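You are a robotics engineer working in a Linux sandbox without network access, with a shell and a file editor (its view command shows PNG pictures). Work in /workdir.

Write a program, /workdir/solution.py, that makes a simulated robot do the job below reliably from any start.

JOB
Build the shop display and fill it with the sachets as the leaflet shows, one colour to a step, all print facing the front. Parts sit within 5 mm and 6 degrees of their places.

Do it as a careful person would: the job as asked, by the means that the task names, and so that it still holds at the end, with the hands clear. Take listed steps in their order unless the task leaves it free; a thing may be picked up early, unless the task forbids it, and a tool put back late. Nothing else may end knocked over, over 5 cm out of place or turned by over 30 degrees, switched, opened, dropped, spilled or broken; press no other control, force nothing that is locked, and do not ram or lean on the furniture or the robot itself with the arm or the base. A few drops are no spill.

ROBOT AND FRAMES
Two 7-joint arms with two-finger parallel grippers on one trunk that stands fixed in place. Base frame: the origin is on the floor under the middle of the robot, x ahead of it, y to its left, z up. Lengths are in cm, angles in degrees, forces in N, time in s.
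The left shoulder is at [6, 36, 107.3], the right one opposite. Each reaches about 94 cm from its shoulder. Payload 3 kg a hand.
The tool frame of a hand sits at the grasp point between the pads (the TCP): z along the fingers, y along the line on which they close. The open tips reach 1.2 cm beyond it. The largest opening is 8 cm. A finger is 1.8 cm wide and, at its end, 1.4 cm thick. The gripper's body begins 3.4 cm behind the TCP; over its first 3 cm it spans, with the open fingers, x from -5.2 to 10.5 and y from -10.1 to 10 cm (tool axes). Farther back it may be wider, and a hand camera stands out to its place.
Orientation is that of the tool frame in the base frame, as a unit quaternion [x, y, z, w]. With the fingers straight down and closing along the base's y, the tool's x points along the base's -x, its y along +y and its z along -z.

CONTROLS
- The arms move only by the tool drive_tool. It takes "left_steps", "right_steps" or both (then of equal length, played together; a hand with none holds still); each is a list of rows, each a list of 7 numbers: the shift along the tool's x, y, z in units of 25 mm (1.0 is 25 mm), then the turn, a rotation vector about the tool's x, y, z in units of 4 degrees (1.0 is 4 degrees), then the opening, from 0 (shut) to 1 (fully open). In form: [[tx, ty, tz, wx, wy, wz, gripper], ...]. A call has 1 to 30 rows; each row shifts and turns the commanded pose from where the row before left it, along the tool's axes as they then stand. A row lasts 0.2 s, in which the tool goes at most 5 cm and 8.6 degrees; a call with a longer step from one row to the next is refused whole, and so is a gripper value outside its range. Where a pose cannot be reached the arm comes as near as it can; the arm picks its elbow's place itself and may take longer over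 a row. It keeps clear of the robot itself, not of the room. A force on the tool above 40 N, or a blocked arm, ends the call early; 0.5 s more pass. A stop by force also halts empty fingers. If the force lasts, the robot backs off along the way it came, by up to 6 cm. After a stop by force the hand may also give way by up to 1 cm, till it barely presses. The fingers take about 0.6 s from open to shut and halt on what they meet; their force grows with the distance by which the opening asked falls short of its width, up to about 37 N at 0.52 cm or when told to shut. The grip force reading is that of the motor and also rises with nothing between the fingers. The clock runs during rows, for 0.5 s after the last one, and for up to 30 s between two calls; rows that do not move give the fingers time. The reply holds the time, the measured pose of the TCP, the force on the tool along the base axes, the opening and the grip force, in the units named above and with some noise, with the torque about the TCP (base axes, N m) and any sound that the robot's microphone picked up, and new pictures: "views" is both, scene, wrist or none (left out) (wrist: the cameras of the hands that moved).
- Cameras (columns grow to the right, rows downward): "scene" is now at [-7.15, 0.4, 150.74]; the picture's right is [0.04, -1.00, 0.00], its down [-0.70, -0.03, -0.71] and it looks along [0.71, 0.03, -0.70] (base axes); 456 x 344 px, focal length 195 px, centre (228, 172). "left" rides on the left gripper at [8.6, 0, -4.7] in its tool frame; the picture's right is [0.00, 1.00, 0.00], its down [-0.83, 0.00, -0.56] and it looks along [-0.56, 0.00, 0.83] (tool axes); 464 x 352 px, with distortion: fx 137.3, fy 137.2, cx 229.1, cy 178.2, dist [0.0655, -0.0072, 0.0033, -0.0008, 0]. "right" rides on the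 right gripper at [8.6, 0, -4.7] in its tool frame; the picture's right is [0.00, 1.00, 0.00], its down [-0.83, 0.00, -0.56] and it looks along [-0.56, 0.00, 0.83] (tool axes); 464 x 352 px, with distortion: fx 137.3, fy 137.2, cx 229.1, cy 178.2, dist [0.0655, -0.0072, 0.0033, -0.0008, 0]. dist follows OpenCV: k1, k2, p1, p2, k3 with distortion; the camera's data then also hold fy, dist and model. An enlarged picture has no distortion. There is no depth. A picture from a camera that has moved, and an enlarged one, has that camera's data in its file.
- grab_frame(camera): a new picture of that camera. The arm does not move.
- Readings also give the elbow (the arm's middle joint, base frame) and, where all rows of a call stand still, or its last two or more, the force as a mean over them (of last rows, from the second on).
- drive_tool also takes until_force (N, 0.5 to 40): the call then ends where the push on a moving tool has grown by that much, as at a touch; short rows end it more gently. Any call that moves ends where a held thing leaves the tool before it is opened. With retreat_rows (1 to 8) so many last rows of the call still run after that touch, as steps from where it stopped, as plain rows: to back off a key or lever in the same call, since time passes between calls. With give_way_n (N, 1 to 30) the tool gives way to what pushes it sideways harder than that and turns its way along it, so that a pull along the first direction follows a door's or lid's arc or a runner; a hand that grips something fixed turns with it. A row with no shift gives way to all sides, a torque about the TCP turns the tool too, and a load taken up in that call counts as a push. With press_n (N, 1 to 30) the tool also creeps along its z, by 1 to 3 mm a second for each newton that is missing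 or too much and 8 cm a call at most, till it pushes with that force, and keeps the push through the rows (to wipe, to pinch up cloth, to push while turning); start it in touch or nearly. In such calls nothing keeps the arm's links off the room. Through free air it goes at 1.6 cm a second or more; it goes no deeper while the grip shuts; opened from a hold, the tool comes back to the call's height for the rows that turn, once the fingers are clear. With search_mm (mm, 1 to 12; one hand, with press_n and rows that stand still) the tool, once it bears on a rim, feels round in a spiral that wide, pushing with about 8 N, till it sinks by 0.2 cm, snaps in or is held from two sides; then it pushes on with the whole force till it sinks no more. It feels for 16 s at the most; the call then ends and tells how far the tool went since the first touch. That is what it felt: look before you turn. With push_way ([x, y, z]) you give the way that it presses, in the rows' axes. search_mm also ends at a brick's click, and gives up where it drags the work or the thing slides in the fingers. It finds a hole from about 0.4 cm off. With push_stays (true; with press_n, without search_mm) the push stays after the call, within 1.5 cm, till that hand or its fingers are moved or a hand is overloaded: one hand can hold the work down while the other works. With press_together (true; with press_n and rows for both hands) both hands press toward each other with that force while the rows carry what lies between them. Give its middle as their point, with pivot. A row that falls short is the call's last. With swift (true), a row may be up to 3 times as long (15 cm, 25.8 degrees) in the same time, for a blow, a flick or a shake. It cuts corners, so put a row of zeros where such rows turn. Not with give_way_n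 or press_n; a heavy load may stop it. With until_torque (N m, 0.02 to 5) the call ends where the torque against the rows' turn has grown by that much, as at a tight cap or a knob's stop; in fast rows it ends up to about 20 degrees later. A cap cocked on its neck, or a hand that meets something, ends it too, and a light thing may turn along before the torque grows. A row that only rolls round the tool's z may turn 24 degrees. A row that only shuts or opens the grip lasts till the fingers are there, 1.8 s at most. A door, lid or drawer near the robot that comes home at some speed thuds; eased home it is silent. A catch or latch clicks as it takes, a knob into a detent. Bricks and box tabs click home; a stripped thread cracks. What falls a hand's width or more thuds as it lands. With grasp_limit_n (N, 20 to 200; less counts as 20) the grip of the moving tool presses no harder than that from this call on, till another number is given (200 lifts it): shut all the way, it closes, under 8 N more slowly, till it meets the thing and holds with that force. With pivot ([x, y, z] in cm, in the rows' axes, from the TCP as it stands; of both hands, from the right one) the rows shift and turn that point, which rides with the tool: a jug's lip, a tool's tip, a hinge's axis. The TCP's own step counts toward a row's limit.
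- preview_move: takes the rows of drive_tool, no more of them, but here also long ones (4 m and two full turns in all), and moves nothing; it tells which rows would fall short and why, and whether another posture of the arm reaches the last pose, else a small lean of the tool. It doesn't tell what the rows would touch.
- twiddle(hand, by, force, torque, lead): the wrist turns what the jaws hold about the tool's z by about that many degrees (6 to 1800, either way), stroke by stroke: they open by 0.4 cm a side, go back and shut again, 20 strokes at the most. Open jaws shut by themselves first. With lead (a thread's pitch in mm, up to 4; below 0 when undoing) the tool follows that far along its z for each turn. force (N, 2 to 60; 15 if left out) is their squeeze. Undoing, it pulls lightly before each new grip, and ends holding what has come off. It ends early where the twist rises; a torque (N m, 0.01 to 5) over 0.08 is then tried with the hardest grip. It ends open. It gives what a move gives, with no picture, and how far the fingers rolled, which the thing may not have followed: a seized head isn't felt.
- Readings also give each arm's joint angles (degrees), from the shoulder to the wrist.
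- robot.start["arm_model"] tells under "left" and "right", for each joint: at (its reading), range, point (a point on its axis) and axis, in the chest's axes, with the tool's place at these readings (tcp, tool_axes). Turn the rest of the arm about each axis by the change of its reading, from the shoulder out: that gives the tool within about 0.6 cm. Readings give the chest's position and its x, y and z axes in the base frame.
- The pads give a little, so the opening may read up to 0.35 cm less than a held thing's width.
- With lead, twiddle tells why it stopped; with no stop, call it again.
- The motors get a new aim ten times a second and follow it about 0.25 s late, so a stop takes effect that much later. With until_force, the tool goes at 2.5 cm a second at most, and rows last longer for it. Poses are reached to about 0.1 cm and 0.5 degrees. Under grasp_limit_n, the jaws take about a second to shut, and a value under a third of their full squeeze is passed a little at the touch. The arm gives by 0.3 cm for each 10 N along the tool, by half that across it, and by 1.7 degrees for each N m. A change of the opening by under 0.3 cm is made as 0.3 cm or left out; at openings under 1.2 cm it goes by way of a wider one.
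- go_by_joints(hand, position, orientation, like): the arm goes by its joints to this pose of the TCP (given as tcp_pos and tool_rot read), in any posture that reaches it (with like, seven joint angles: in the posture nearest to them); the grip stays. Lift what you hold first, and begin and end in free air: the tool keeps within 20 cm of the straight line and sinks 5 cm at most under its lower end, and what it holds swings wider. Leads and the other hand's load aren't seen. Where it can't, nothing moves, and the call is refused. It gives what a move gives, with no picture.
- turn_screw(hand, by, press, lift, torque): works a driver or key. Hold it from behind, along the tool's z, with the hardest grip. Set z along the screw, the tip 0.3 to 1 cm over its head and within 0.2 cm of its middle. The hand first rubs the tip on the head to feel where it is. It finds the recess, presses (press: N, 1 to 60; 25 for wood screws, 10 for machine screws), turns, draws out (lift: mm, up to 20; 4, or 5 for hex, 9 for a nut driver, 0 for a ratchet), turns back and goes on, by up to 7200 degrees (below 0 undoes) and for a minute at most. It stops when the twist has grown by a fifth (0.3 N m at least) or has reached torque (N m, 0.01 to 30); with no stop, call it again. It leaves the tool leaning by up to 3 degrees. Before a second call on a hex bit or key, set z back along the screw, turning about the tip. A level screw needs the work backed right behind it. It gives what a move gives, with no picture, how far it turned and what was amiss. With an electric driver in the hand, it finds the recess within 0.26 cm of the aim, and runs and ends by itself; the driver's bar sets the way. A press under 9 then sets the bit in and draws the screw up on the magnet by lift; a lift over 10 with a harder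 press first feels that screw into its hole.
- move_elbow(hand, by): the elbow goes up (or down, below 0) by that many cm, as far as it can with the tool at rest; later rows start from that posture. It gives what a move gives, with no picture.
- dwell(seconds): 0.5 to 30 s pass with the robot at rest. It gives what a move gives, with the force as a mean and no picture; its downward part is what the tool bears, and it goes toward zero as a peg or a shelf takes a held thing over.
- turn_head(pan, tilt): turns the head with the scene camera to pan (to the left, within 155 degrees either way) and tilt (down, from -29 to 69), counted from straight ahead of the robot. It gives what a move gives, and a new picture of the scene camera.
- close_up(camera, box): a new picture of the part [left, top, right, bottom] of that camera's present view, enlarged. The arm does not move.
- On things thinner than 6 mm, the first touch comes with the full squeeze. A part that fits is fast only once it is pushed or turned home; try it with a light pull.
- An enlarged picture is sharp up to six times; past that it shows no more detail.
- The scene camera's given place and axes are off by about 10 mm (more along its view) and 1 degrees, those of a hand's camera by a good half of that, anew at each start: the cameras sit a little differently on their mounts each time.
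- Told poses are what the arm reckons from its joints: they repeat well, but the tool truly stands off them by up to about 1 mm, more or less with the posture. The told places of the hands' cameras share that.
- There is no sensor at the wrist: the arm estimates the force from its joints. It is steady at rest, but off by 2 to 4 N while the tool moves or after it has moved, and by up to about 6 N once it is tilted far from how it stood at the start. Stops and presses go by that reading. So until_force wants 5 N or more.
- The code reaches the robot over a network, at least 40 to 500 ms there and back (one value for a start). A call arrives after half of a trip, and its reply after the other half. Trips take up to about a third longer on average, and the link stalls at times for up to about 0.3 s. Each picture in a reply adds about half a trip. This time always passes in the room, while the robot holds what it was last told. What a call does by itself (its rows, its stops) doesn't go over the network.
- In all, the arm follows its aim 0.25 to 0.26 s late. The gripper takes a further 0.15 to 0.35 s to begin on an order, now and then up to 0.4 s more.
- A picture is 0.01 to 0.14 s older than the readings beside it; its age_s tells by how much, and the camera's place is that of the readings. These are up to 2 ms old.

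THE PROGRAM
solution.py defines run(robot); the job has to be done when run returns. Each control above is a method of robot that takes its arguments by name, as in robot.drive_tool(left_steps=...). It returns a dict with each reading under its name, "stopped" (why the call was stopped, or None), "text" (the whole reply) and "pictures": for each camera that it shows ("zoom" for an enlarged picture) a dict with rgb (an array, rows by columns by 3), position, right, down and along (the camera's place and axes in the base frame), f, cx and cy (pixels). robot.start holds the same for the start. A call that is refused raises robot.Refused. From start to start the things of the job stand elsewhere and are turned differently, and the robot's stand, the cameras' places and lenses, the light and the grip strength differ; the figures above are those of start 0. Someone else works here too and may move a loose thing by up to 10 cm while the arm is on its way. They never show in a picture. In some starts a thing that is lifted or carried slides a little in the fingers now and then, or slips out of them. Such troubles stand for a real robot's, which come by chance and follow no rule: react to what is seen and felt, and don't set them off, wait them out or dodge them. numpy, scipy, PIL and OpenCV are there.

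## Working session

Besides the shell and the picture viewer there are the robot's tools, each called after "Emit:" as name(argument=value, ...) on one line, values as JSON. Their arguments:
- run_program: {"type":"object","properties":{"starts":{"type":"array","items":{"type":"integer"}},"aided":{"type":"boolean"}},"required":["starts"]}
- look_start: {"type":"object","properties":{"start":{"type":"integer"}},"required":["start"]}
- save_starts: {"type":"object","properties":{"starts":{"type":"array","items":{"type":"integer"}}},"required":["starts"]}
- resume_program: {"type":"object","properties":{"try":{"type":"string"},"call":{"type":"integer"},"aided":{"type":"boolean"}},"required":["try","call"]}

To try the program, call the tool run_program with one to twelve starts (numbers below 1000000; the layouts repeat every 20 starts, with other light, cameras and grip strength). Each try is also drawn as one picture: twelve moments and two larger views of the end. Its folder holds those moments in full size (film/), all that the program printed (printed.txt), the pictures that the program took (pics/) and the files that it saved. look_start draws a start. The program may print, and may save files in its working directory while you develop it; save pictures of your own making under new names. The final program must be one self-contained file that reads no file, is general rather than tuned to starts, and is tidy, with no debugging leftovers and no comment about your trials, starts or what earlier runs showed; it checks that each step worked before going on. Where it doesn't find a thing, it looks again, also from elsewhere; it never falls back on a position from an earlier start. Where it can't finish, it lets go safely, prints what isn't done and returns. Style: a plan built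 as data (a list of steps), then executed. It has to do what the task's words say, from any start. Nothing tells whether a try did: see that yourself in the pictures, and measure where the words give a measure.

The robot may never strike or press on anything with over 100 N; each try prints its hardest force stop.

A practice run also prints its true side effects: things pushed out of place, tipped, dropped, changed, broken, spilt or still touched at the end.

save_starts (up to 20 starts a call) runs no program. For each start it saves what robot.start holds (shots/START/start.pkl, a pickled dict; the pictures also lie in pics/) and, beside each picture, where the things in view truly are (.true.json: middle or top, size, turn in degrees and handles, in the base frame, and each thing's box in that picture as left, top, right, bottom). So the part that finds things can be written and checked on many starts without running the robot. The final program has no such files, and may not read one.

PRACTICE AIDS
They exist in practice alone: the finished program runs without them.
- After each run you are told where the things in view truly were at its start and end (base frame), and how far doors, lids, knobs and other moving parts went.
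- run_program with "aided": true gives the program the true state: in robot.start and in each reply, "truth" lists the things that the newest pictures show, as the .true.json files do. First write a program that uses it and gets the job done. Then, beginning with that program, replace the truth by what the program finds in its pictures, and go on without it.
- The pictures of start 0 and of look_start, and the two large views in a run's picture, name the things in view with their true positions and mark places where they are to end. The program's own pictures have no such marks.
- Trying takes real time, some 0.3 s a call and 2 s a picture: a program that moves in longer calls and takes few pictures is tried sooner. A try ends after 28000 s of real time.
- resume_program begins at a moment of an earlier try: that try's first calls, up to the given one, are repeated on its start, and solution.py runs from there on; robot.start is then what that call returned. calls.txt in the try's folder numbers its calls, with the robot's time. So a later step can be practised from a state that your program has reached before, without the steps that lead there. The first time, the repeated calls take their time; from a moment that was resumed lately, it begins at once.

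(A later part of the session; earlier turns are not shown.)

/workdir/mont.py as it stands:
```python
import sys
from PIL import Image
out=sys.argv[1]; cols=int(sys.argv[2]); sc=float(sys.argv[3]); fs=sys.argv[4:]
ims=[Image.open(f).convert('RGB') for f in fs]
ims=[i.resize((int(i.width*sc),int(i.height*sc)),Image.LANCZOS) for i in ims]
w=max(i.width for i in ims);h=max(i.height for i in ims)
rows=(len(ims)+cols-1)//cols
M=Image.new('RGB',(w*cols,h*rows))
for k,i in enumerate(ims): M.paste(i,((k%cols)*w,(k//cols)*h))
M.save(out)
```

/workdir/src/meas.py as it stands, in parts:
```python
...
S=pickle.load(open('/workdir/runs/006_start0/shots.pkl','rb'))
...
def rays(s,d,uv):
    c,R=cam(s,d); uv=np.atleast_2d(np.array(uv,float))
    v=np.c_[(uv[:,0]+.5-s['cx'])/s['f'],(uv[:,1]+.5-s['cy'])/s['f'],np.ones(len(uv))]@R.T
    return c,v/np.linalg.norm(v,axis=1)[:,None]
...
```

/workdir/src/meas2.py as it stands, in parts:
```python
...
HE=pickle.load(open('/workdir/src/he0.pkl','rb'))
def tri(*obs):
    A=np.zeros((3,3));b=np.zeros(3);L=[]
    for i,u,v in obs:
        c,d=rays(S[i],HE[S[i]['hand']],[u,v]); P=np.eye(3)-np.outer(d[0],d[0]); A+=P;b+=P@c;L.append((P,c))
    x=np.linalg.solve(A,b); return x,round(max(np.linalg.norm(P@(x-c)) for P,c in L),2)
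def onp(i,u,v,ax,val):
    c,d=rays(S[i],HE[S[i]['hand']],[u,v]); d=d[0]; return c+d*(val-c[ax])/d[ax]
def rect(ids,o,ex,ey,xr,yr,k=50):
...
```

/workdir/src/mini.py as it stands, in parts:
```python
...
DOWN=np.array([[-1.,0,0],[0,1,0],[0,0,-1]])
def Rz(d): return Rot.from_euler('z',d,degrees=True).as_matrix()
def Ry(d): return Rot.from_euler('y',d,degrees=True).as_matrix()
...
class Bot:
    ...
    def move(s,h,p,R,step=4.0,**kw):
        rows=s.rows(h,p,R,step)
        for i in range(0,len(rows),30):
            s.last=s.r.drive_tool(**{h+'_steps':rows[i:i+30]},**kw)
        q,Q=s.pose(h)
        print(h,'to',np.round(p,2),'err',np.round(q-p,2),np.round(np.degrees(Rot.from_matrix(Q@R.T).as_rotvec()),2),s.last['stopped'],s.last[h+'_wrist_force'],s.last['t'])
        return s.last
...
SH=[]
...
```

View /workdir/pics/m.png

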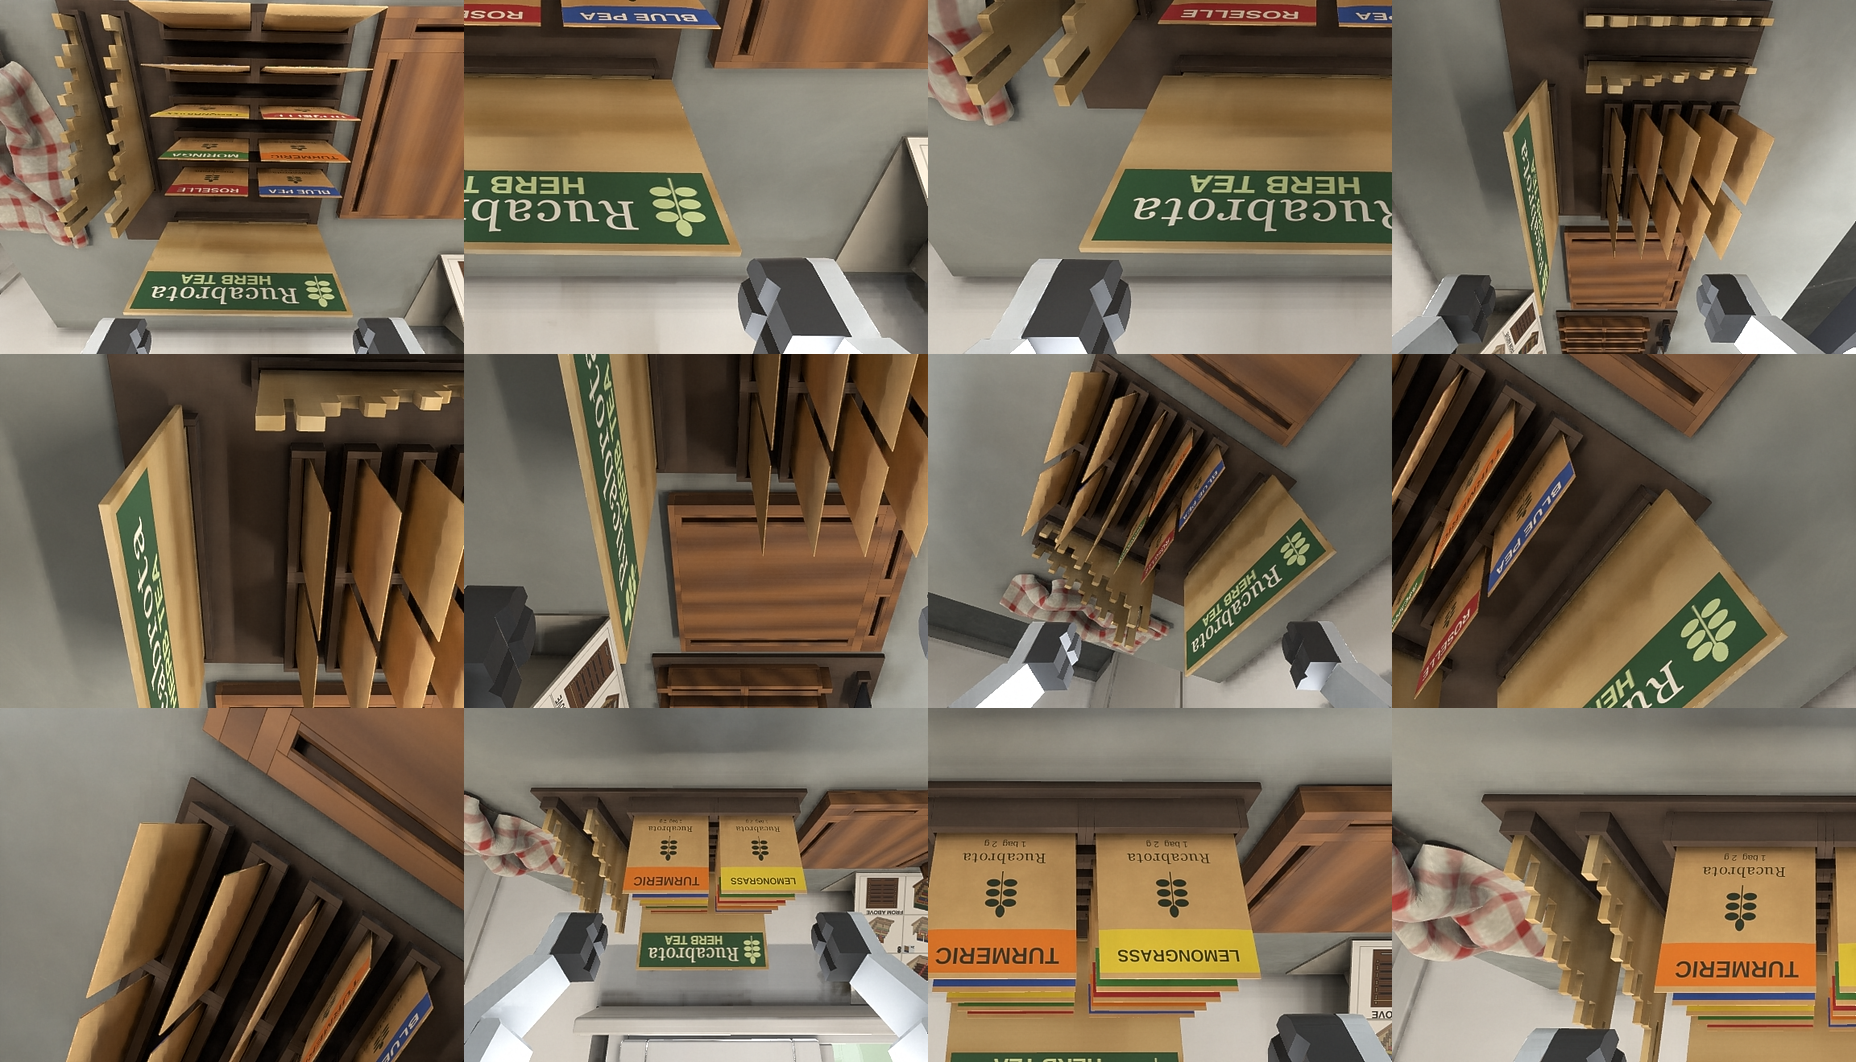

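View /workdir/pics/m2.png

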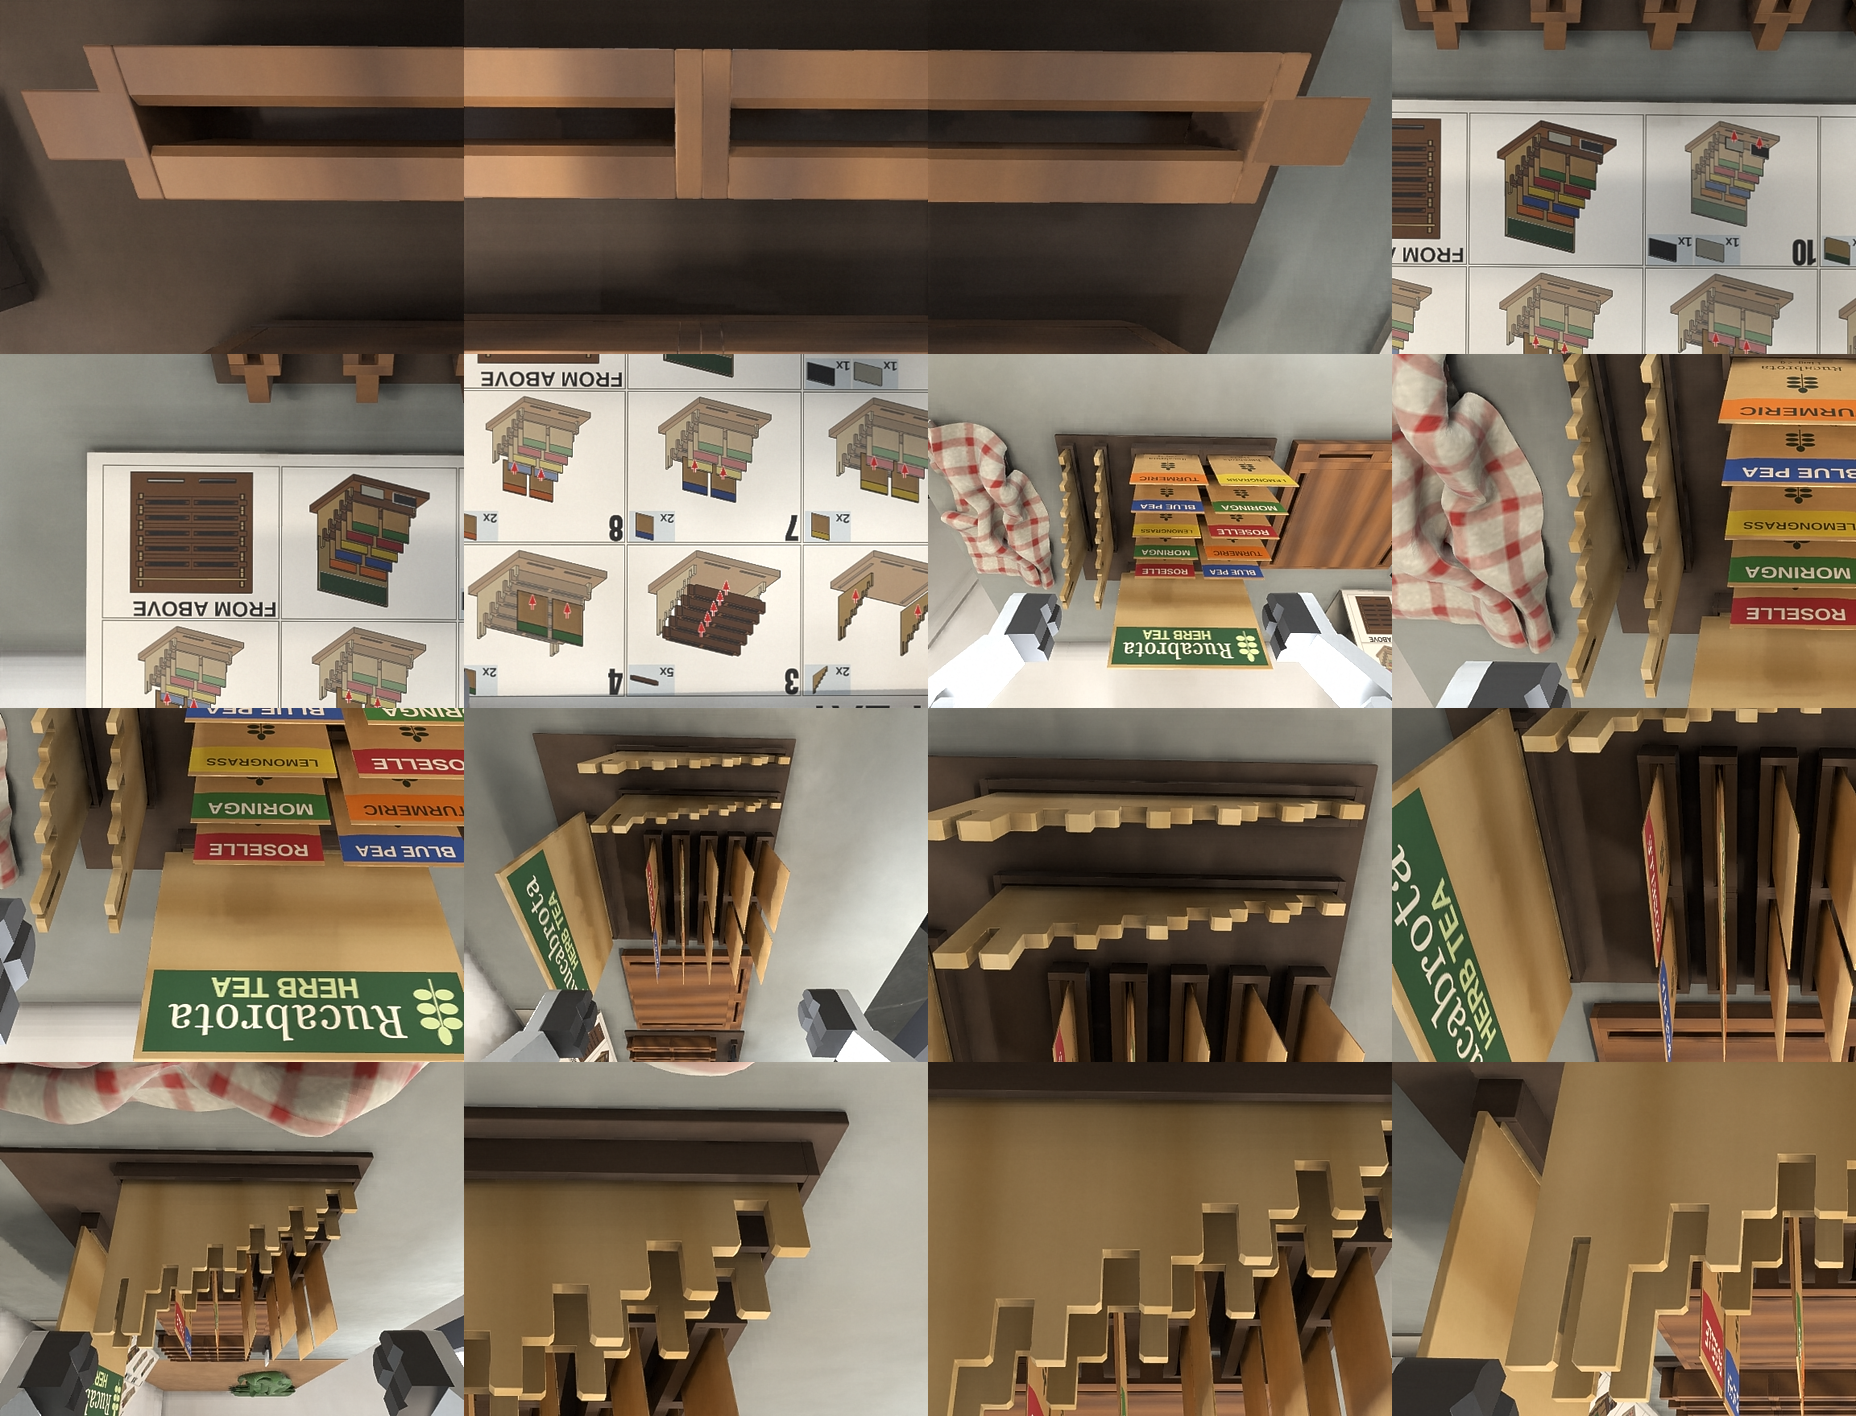

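```bash
cd /workdir/src; cat > meas3.py <<'E'
from meas2 import *
S+=[None]*(40-len(S)); S+=pickle.load(open('/workdir/runs/007_start0/shots.pkl','rb'))
pts={
'hdrTR':[(40,124,313),(42,152,249),(43,115,130),(44,110,151),(46,259,322),(49,173,260),(23,179,313),(26,35,159)],
'hdrTL':[(40,352,314),(41,277,251),(43,154,314),(45,163,308),(46,405,198),(47,392,279),(49,304,262),(23,345,314)],
'sachFLtl':[(49,343,185),(50,333,269),(23,399,132),(48,139,115),(46,143,19)],
'sachFRtr':[(49,159,184),(51,263,280),(23,202,130),(24,326,66),(43,382,137),(26,326,165)],
'sachBLtl':[(40,338,196),(41,228,28),(47,183,118),(46,296,110),(23,337,222)],
'sachBRtr':[(40,166,195),(42,230,23),(44,329,156),(25,194,153),(24,339,273),(28,252,110)],
'trayFL':[(49,343,87),(50,333,86),(48,191,69),(23,348,85)],
'trayFR':[(49,67,86),(51,89,100),(23,127,82),(26,331,30),(27,449,58),(32,373,95),(33,384,61)],
'trayBL':[(46,370,128),(47,320,147)],
'trayBR':[(40,128,239),(42,156,107),(23,156,226),(24,229,279),(26,70,25),(25,86,160)],
'baseBR':[(40,340,217),(41,252,67),(46,359,90),(47,298,82),(45,205,152)],
}
def f(d):
    HE['right']=d; r=[]
    for k,o in pts.items():
        x,_=tri(*o)
        for i,u,v in o:
            c,dd=rays(S[i],d,[u,v]); r+=list(np.cross(x-c,dd[0]))
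        if k=='baseBR': r+=list((x-[85.35,-9.1,74])*[1,1,3])
        if k.startswith('tray'): r.append((x[2]-72.6)*2)
    return np.r_[r,d*.02]
o=least_squares(f,HE['right'],loss='cauchy',f_scale=.1); print(o.x); f(o.x)
HE['left']=HE['left']+np.r_[np.array([[0,1,0],[.83,0,.56],[.56,0,-.83]])@[0,0,.22],0,0,0]
pickle.dump(HE,open('he1.pkl','wb'))
if __name__=='__main__':
  a=np.radians(-1.0);Rm=np.array([[np.cos(a),-np.sin(a),0],[np.sin(a),np.cos(a),0],[0,0,1]]);O=np.array([70.35,-21.6,72])
  for k,o in pts.items():
    x,e=tri(*o);print(k,x,e,(x-O)@Rm)
  print('white',tri((7,1667-1392,459-354),(9,649-464,932-708),(12,147,1240-1062),(14,1184-928,1350-1062)),tri((7,1774-1392,459-354),(11,1745-1392,738-708),(14,1151-928,1098-1062)))
  print('black',tri((8,74,929-708),(13,720-464,1359-1062)),tri((8,384,930-708),(13,705-464,1228-1062)))
  for n,ob in dict(FR=(7,1492-1392,412-354),FL=(7,1794-1392,412-354),FL2=(12,107,1093-1062),FR2=(13,676-464,1308-1062),BR=(6,1258-928,596-354),BR2=(0,359,270)).items(): print('ltray',n,onp(*ob,2,72.6))
  r1=rect([17,18,19],[78,35.7,75.4],[1,0,0],[0,1,0],(-11.5,11.5),(-2,2),60)
  r2=rect([49,50],O+Rm@[-7.15,0,0],Rm[:,1]*-1,Rm@[-.052,0,1],(-11.5,11.5),(0,12),60)
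  r3=rect([40,41,42],O+Rm@[14.9,0,0],Rm[:,1]*-1,Rm@[0.02,0,1],(-11.5,11.5),(11,19),60)
  cv2.imwrite('/workdir/pics/r1.png',np.vstack([r1,r2,r3]))
E
python3 meas3.py; cd ..; python3 -c "
from PIL import Image
i=Image.open('runs/007_start0/pics/038_right.png'); i.crop((0,80,260,260)).resize((780,540),Image.LANCZOS).save('pics/m2.png')"
```

```text
[-0.31  0.14 -0.2  -0.03  0.19  0.53]
hdrTR [ 85.79 -33.95  90.36] 0.31 [ 15.65 -12.07  18.36]
hdrTL [ 85.91 -12.53  90.71] 0.24 [15.4   9.34 18.71]
sachFLtl [ 63.01 -12.18  83.68] 1.84 [-7.5   9.29 11.68]
sachFRtr [ 62.77 -30.08  83.02] 0.21 [-7.43 -8.62 11.02]
sachBLtl [ 77.78 -13.01  82.22] 0.97 [ 7.28  8.72 10.22]
sachBRtr [ 77.29 -30.48  82.78] 0.34 [ 7.1  -8.76 10.78]
trayFL [ 61.86 -11.18  72.97] 0.16 [-8.67 10.27  0.97]
trayFR [ 61.28 -40.96  72.69] 0.15 [ -8.73 -19.52   0.69]
trayBL [ 69.17  -7.9  107.26] 0.02 [-1.42 13.67 35.26]
trayBR [ 89.83 -41.64  72.61] 0.22 [ 19.83 -19.69   0.61]
baseBR [85.36 -8.73 73.98] 0.23 [14.78 13.13  1.98]
white (array([62.89, 32.66, 76.84]), np.float64(0.28)) (array([62.85, 39.92, 77.17]), np.float64(0.1))
black (array([62.77, 21.79, 76.91]), np.float64(0.01)) (array([62.85, 28.8 , 76.93]), np.float64(0.02))
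ltray FR [60.36 18.37 72.6 ]
ltray FL [60.54 43.63 72.6 ]
ltray FL2 [60.5  43.18 72.6 ]
ltray FR2 [60.18 18.15 72.6 ]
ltray BR [89.31 18.16 72.6 ]
ltray BR2 [89.27 18.44 72.6 ]
```

View /workdir/pics/r1.png

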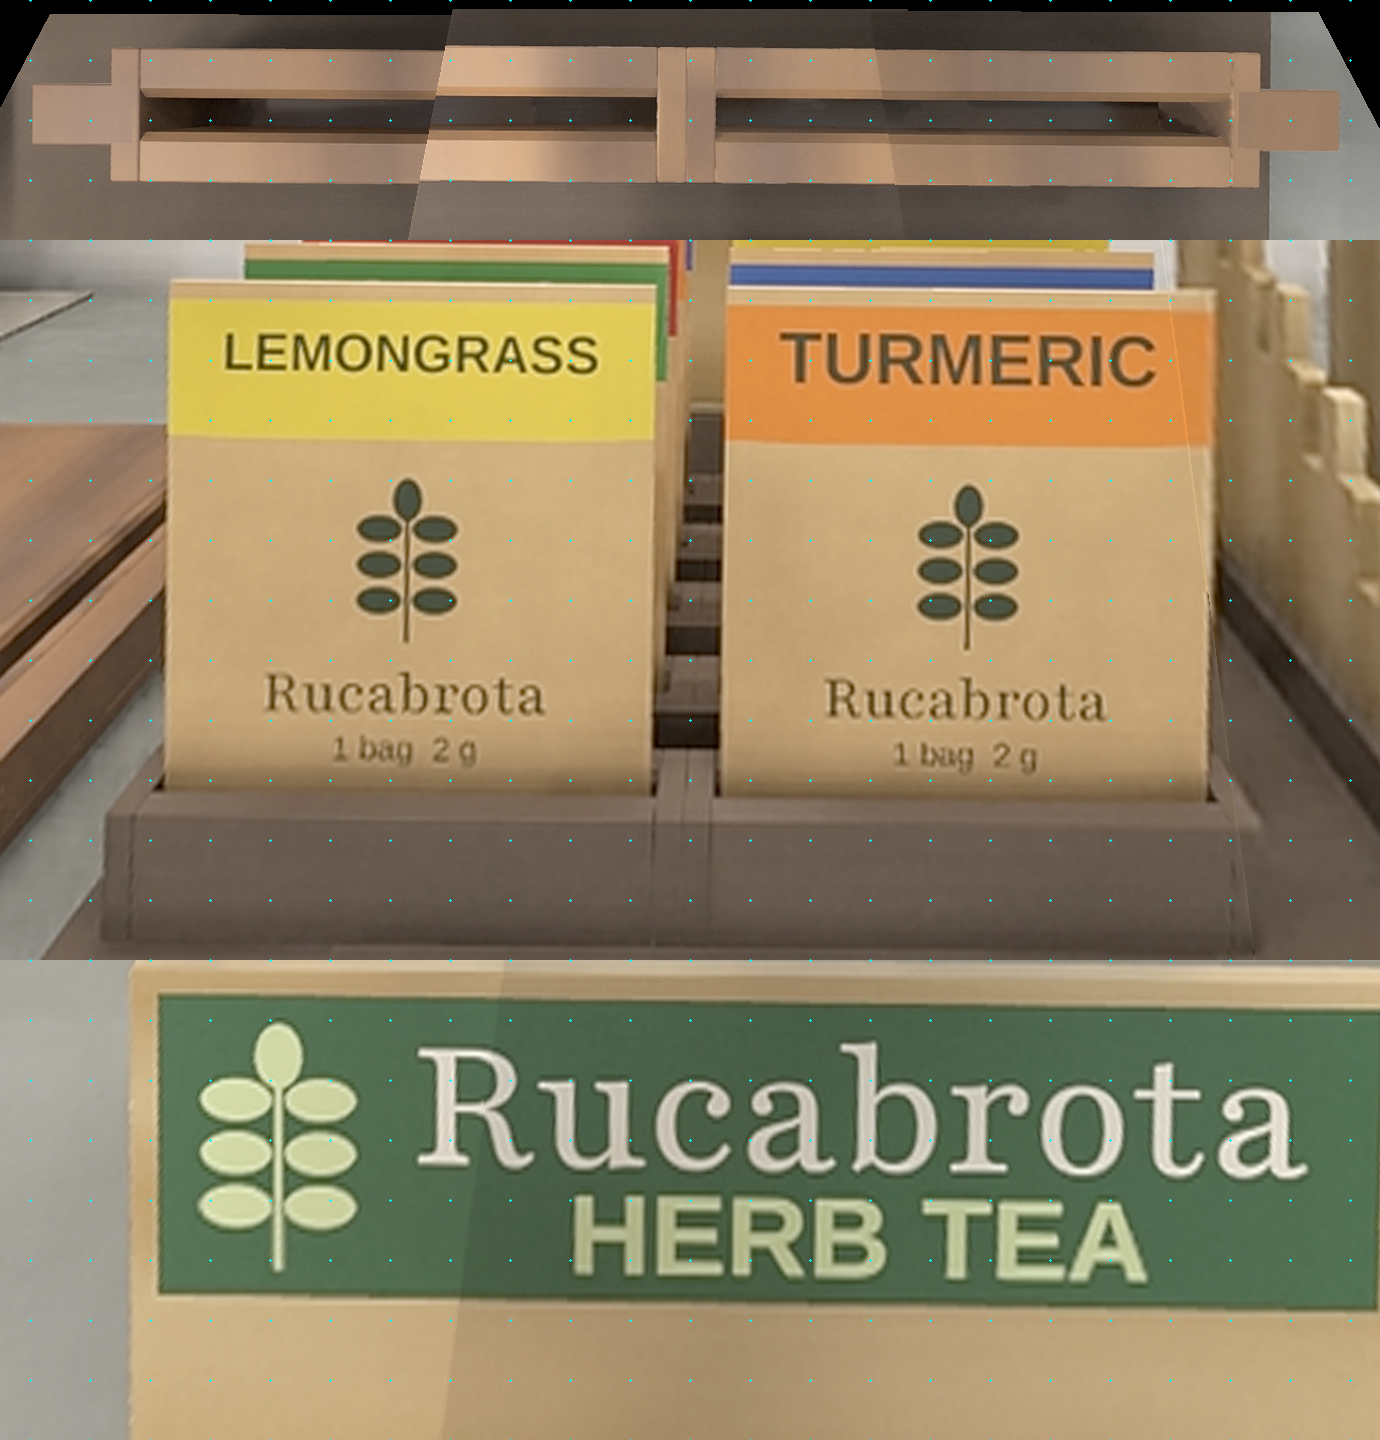

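View /workdir/pics/m2.png

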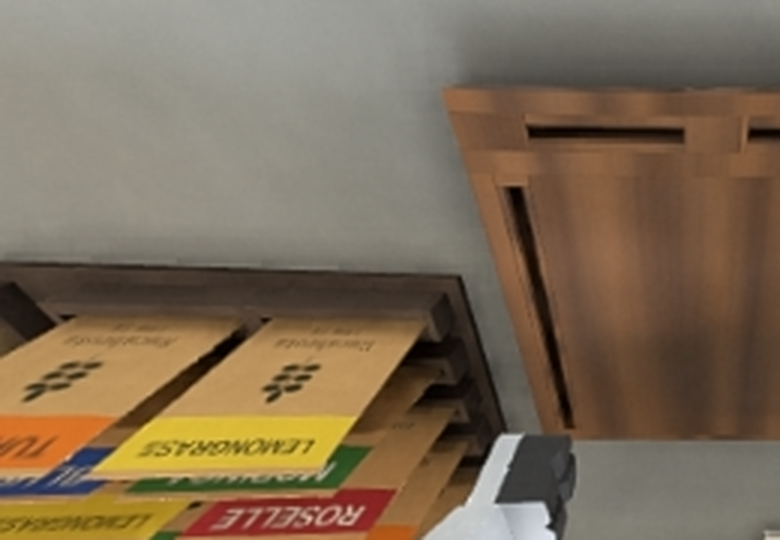

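```bash
cd /workdir; cat src/mini.py > solution.py; cat >> solution.py <<'E'
def run(robot):
    b=Bot(robot)
    def tr(tag):
        r=robot.close_up(camera='right',box=[150,130,310,250]); SH.append(r['pictures']['zoom'])
        print(tag,[(t['centre'],t['size'],t['tilt']) for t in r['truth'] if t['name'].startswith('lemon')][:1],r.get('right_tcp_pos'),b.last['right_width'],b.last['right_grasp_force'])
    R=Rz(89)@DOWN
    b.move('right',[55,-40,102],DOWN)
    b.g['right']=.22
    b.move('right',[62.9,-16.8,92],R)
    for i in range(2):
        r=robot.dwell(seconds=.5); b.last=r; print(r['right_tcp_pos'],r['right_tool_rot'])
    for i in range(4):
        r=robot.drive_tool(right_steps=[[0,.02,0,0,0,0,.22]]); b.last=r; print(r['right_tcp_pos'],r['right_tool_rot'])
    b.move('right',[62.9,-16.8,82.5],R,step=2); tr('start')
    for d in (1.5,2.5,3.5):
        b.move('right',[62.9-d,-16.8,82.5],R,step=.5); tr('push')
        b.move('right',[62.9-d,-16.8,88],R,step=2); tr('free')
        if d<3:
            b.g['right']=.4
            b.move('right',[62.4,-16.8,88],R,step=2);b.move('right',[62.4,-16.8,82.5],R,step=2)
            b.g['right']=.22
    b.g['right']=.5
    b.move('right',[62,-16.8,88],R,step=2);b.move('right',[62,-16.8,81.5],R,step=2)
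    b.g['right']=.1;b.move('right',[63.3,-16.8,81.5],R,step=.5)
    b.g['right']=0; b.last=robot.drive_tool(right_steps=[[0]*7]); tr('grip')
    b.move('right',[63.3,-16.8,97],R,step=1); tr('lift')
    b.move('right',[55,-16.8,100],Ry(-45)@R,step=1); tr('tilt')
    b.move('right',[63.3,-16.8,90],R,step=1); tr('back')
E
```

```text
(no output)
```

Emit:
run_program(starts=[0], aided=true)

```text
start 0: the program ran to its end; ended at 45 s after 37 calls; force stops 1, the hardest at 43 N; side effects: shop lemongrass0 is still touched; picture: runs/008_start0/film.png
truly, at the start (base frame, cm): display base middle [73.6, 2.7, 73.0], turned -90.0 degrees; stepped side middle [71.7, -35.2, 79.0], turned -91.0 degrees; stepped side middle [71.6, -39.6, 79.0], turned -91.0 degrees; pocket rail middle [78.0, 40.7, 74.0], turned 0.0 degrees; pocket rail middle [78.0, 35.7, 74.0], turned 0.0 degrees; pocket rail middle [77.9, 30.7, 74.0], turned 0.0 degrees; pocket rail middle [77.9, 25.7, 74.0], turned 0.0 degrees; pocket rail middle [77.9, 20.7, 74.0], turned 0.0 degrees; moringa sachet middle [73.9, -26.4, 77.8], turned -91.0 degrees; moringa sachet middle [66.8, -16.8, 77.8], turned -91.0 degrees; roselle sachet middle [77.5, -26.4, 77.8], turned -91.0 degrees; roselle sachet middle [70.4, -16.9, 77.8], turned -91.0 degrees; lemongrass sachet middle [63.2, -16.8, 77.8], turned -91.0 degrees; lemongrass sachet middle [70.3, -26.3, 77.8], turned -91.0 degrees; blue pea sachet middle [66.7, -26.2, 77.8], turned -91.0 degrees; blue pea sachet middle [77.6, -17.0, 77.8], turned -91.0 degrees
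truly, at the end (base frame, cm): display base middle [73.6, 2.7, 73.0], turned -90.0 degrees; stepped side middle [71.3, -35.1, 79.0], turned -91.0 degrees; stepped side middle [71.3, -39.5, 79.0], turned -91.0 degrees; pocket rail middle [78.0, 40.7, 74.0], turned 0.0 degrees; pocket rail middle [78.0, 35.7, 74.0], turned 0.0 degrees; pocket rail middle [77.9, 30.7, 74.0], turned 0.0 degrees; pocket rail middle [77.9, 25.7, 74.0], turned 0.0 degrees; pocket rail middle [77.9, 20.7, 74.0], turned 0.0 degrees; moringa sachet middle [73.3, -26.2, 77.8], turned -91.0 degrees; moringa sachet middle [67.1, -16.7, 77.8], turned -91.0 degrees; roselle sachet middle [76.9, -26.2, 77.8], turned -91.0 degrees; roselle sachet middle [70.4, -16.8, 77.8], turned -91.0 degrees; lemongrass sachet middle [63.4, -16.8, 86.3], turned -91.0 degrees; lemongrass sachet middle [69.7, -26.1, 77.8], turned -91.0 degrees; blue pea sachet middle [66.1, -26.1, 77.8], turned -91.0 degrees; blue pea sachet middle [77.6, -16.9, 77.8], turned -91.0 degrees
6 -0.01] [0.24 0.08 0.35] None [0.4, 0.8, 0.3] 12.8
start [([63.2, -16.8, 77.8], [8.2, 0.4, 10.5], 3)] None 1.77 0.0
right to [ 61.4 -16.8  82.5] err [ 0.09 -0.08  0.09] [-0.25 -0.24 -0.3 ] None [4.1, 0.5, 1.1] 14.5
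push [([62.8, -16.8, 77.8], [8.2, 0.4, 10.5], 8)] None 1.81 1.6
right to [ 61.4 -16.8  88. ] err [-0.08  0.06 -0.13] [ 0.24 -0.08 -0.3 ] None [0.6, 0.8, -1.0] 16.0
free [([62.8, -16.8, 77.8], [8.2, 0.4, 10.5], 6)] None 1.77 0.1
right to [ 62.4 -16.8  88. ] err [-0.01  0.01  0.02] [-0.24  0.41  0.35] None [1.0, 0.6, -0.2] 17.6
right to [ 62.4 -16.8  82.5] err [ 0.08  0.   -0.02] [ 0.24 -0.08  0.19] None [0.4, 0.1, 1.4] 18.8
right to [ 60.4 -16.8  82.5] err [ 0.01 -0.01  0.12] [-0.16 -0.16 -0.3 ] None [4.8, 0.3, 1.0] 20.6
push [([61.7, -16.8, 77.8], [8.2, 0.4, 10.5], 8)] None 1.81 1.8
right to [ 60.4 -16.8  88. ] err [-0.1  -0.02 -0.18] [ 0.32 -0.    0.19] None [0.1, 1.7, -0.8] 22.1
free [([61.7, -16.9, 77.8], [8.2, 0.4, 10.5], 6)] None 1.77 0.0
right to [ 62.4 -16.8  88. ] err [-0.02 -0.03  0.01] [-0.32  0.   -0.3 ] None [0.0, 1.2, 0.3] 23.9
right to [ 62.4 -16.8  82.5] err [0.52 0.03 1.67] [-0.1  -2.03  0.11] None [-2.8, -3.1, 32.5] 25.2
right to [ 59.4 -16.8  82.5] err [2.62 0.09 1.2 ] [-0.1  -2.51 -0.22] stopped in row 5 (right hand): the force on the tool passed its limit at 43 N (the readings are from after the stop); the commanded pose is now the measured one [-1.2, 1.5, -0.6] 26.8
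push [([61.8, -16.8, 77.8], [8.2, 0.4, 10.5], 0)] None 1.77 0.0
right to [ 59.4 -16.8  88. ] err [ 0.04 -0.1   0.18] [ 0.24  0.08 -0.13] None [0.8, 0.4, -0.8] 28.3
free [([61.8, -16.8, 77.8], [8.2, 0.4, 10.5], 0)] None 1.77 0.1
right to [ 62.  -16.8  88. ] err [ 0.02 -0.04 -0.04] [0.   0.32 0.19] None [-0.6, 1.1, -0.9] 30.1
right to [ 62.  -16.8  81.5] err [0.   0.02 0.02] [0.   0.   0.19] None [-0.5, 0.9, -0.4] 31.6
right to [ 63.3 -16.8  81.5] err [-0.02  0.04 -0.01] [ 0.    0.16 -0.13] None [-3.9, 1.7, 1.3] 32.8
grip [([63.2, -16.7, 77.8], [8.2, 0.4, 10.5], 2)] None 0.25 37.1
right to [ 63.3 -16.8  97. ] err [-0.05  0.03  0.02] [ 0.08 -0.57 -0.13] None [0.2, -0.1, -1.6] 38.2
lift [([63.2, -16.8, 93.3], [8.2, 0.4, 10.5], 0)] None 0.25 36.2
right to [ 55.  -16.8 100. ] err [-0.11 -0.05 -0.05] [-0.2   0.18  0.13] None [2.3, 2.0, 1.0] 40.8
tilt [([57.5, -16.9, 97.3], [8.2, 0.4, 10.5], 45)] None 0.25 36.7
right to [ 63.3 -16.8  90. ] err [0.11 0.05 0.06] [-0.08 -0.24  0.03] None [0.2, 0.3, 0.3] 44.5
back [([63.4, -16.8, 86.3], [8.2, 0.4, 10.5], 0)] None 0.25 38.0
```

```bash
cd /workdir; head -22 runs/008_start0/printed.txt | grep -v "^right to"; python3 mont.py pics/m.png 4 .8 runs/008_start0/pics/*zoom.png
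```

```text
[62.94, -16.86, 92.03] [-0.7, 0.714, -0.001, -0.001]
[62.94, -16.86, 92.03] [-0.7, 0.714, -0.001, -0.001]
[62.94, -16.86, 92.02] [-0.7, 0.714, -0.001, -0.001]
[62.85, -16.85, 92.03] [-0.7, 0.714, -0.001, -0.001]
[62.85, -16.85, 92.02] [-0.7, 0.714, -0.001, -0.001]
[62.76, -16.86, 92.03] [-0.7, 0.714, -0.001, -0.001]
start [([63.2, -16.8, 77.8], [8.2, 0.4, 10.5], 3)] None 1.77 0.0
push [([62.8, -16.8, 77.8], [8.2, 0.4, 10.5], 8)] None 1.81 1.6
free [([62.8, -16.8, 77.8], [8.2, 0.4, 10.5], 6)] None 1.77 0.1
push [([61.7, -16.8, 77.8], [8.2, 0.4, 10.5], 8)] None 1.81 1.8
free [([61.7, -16.9, 77.8], [8.2, 0.4, 10.5], 6)] None 1.77 0.0
```

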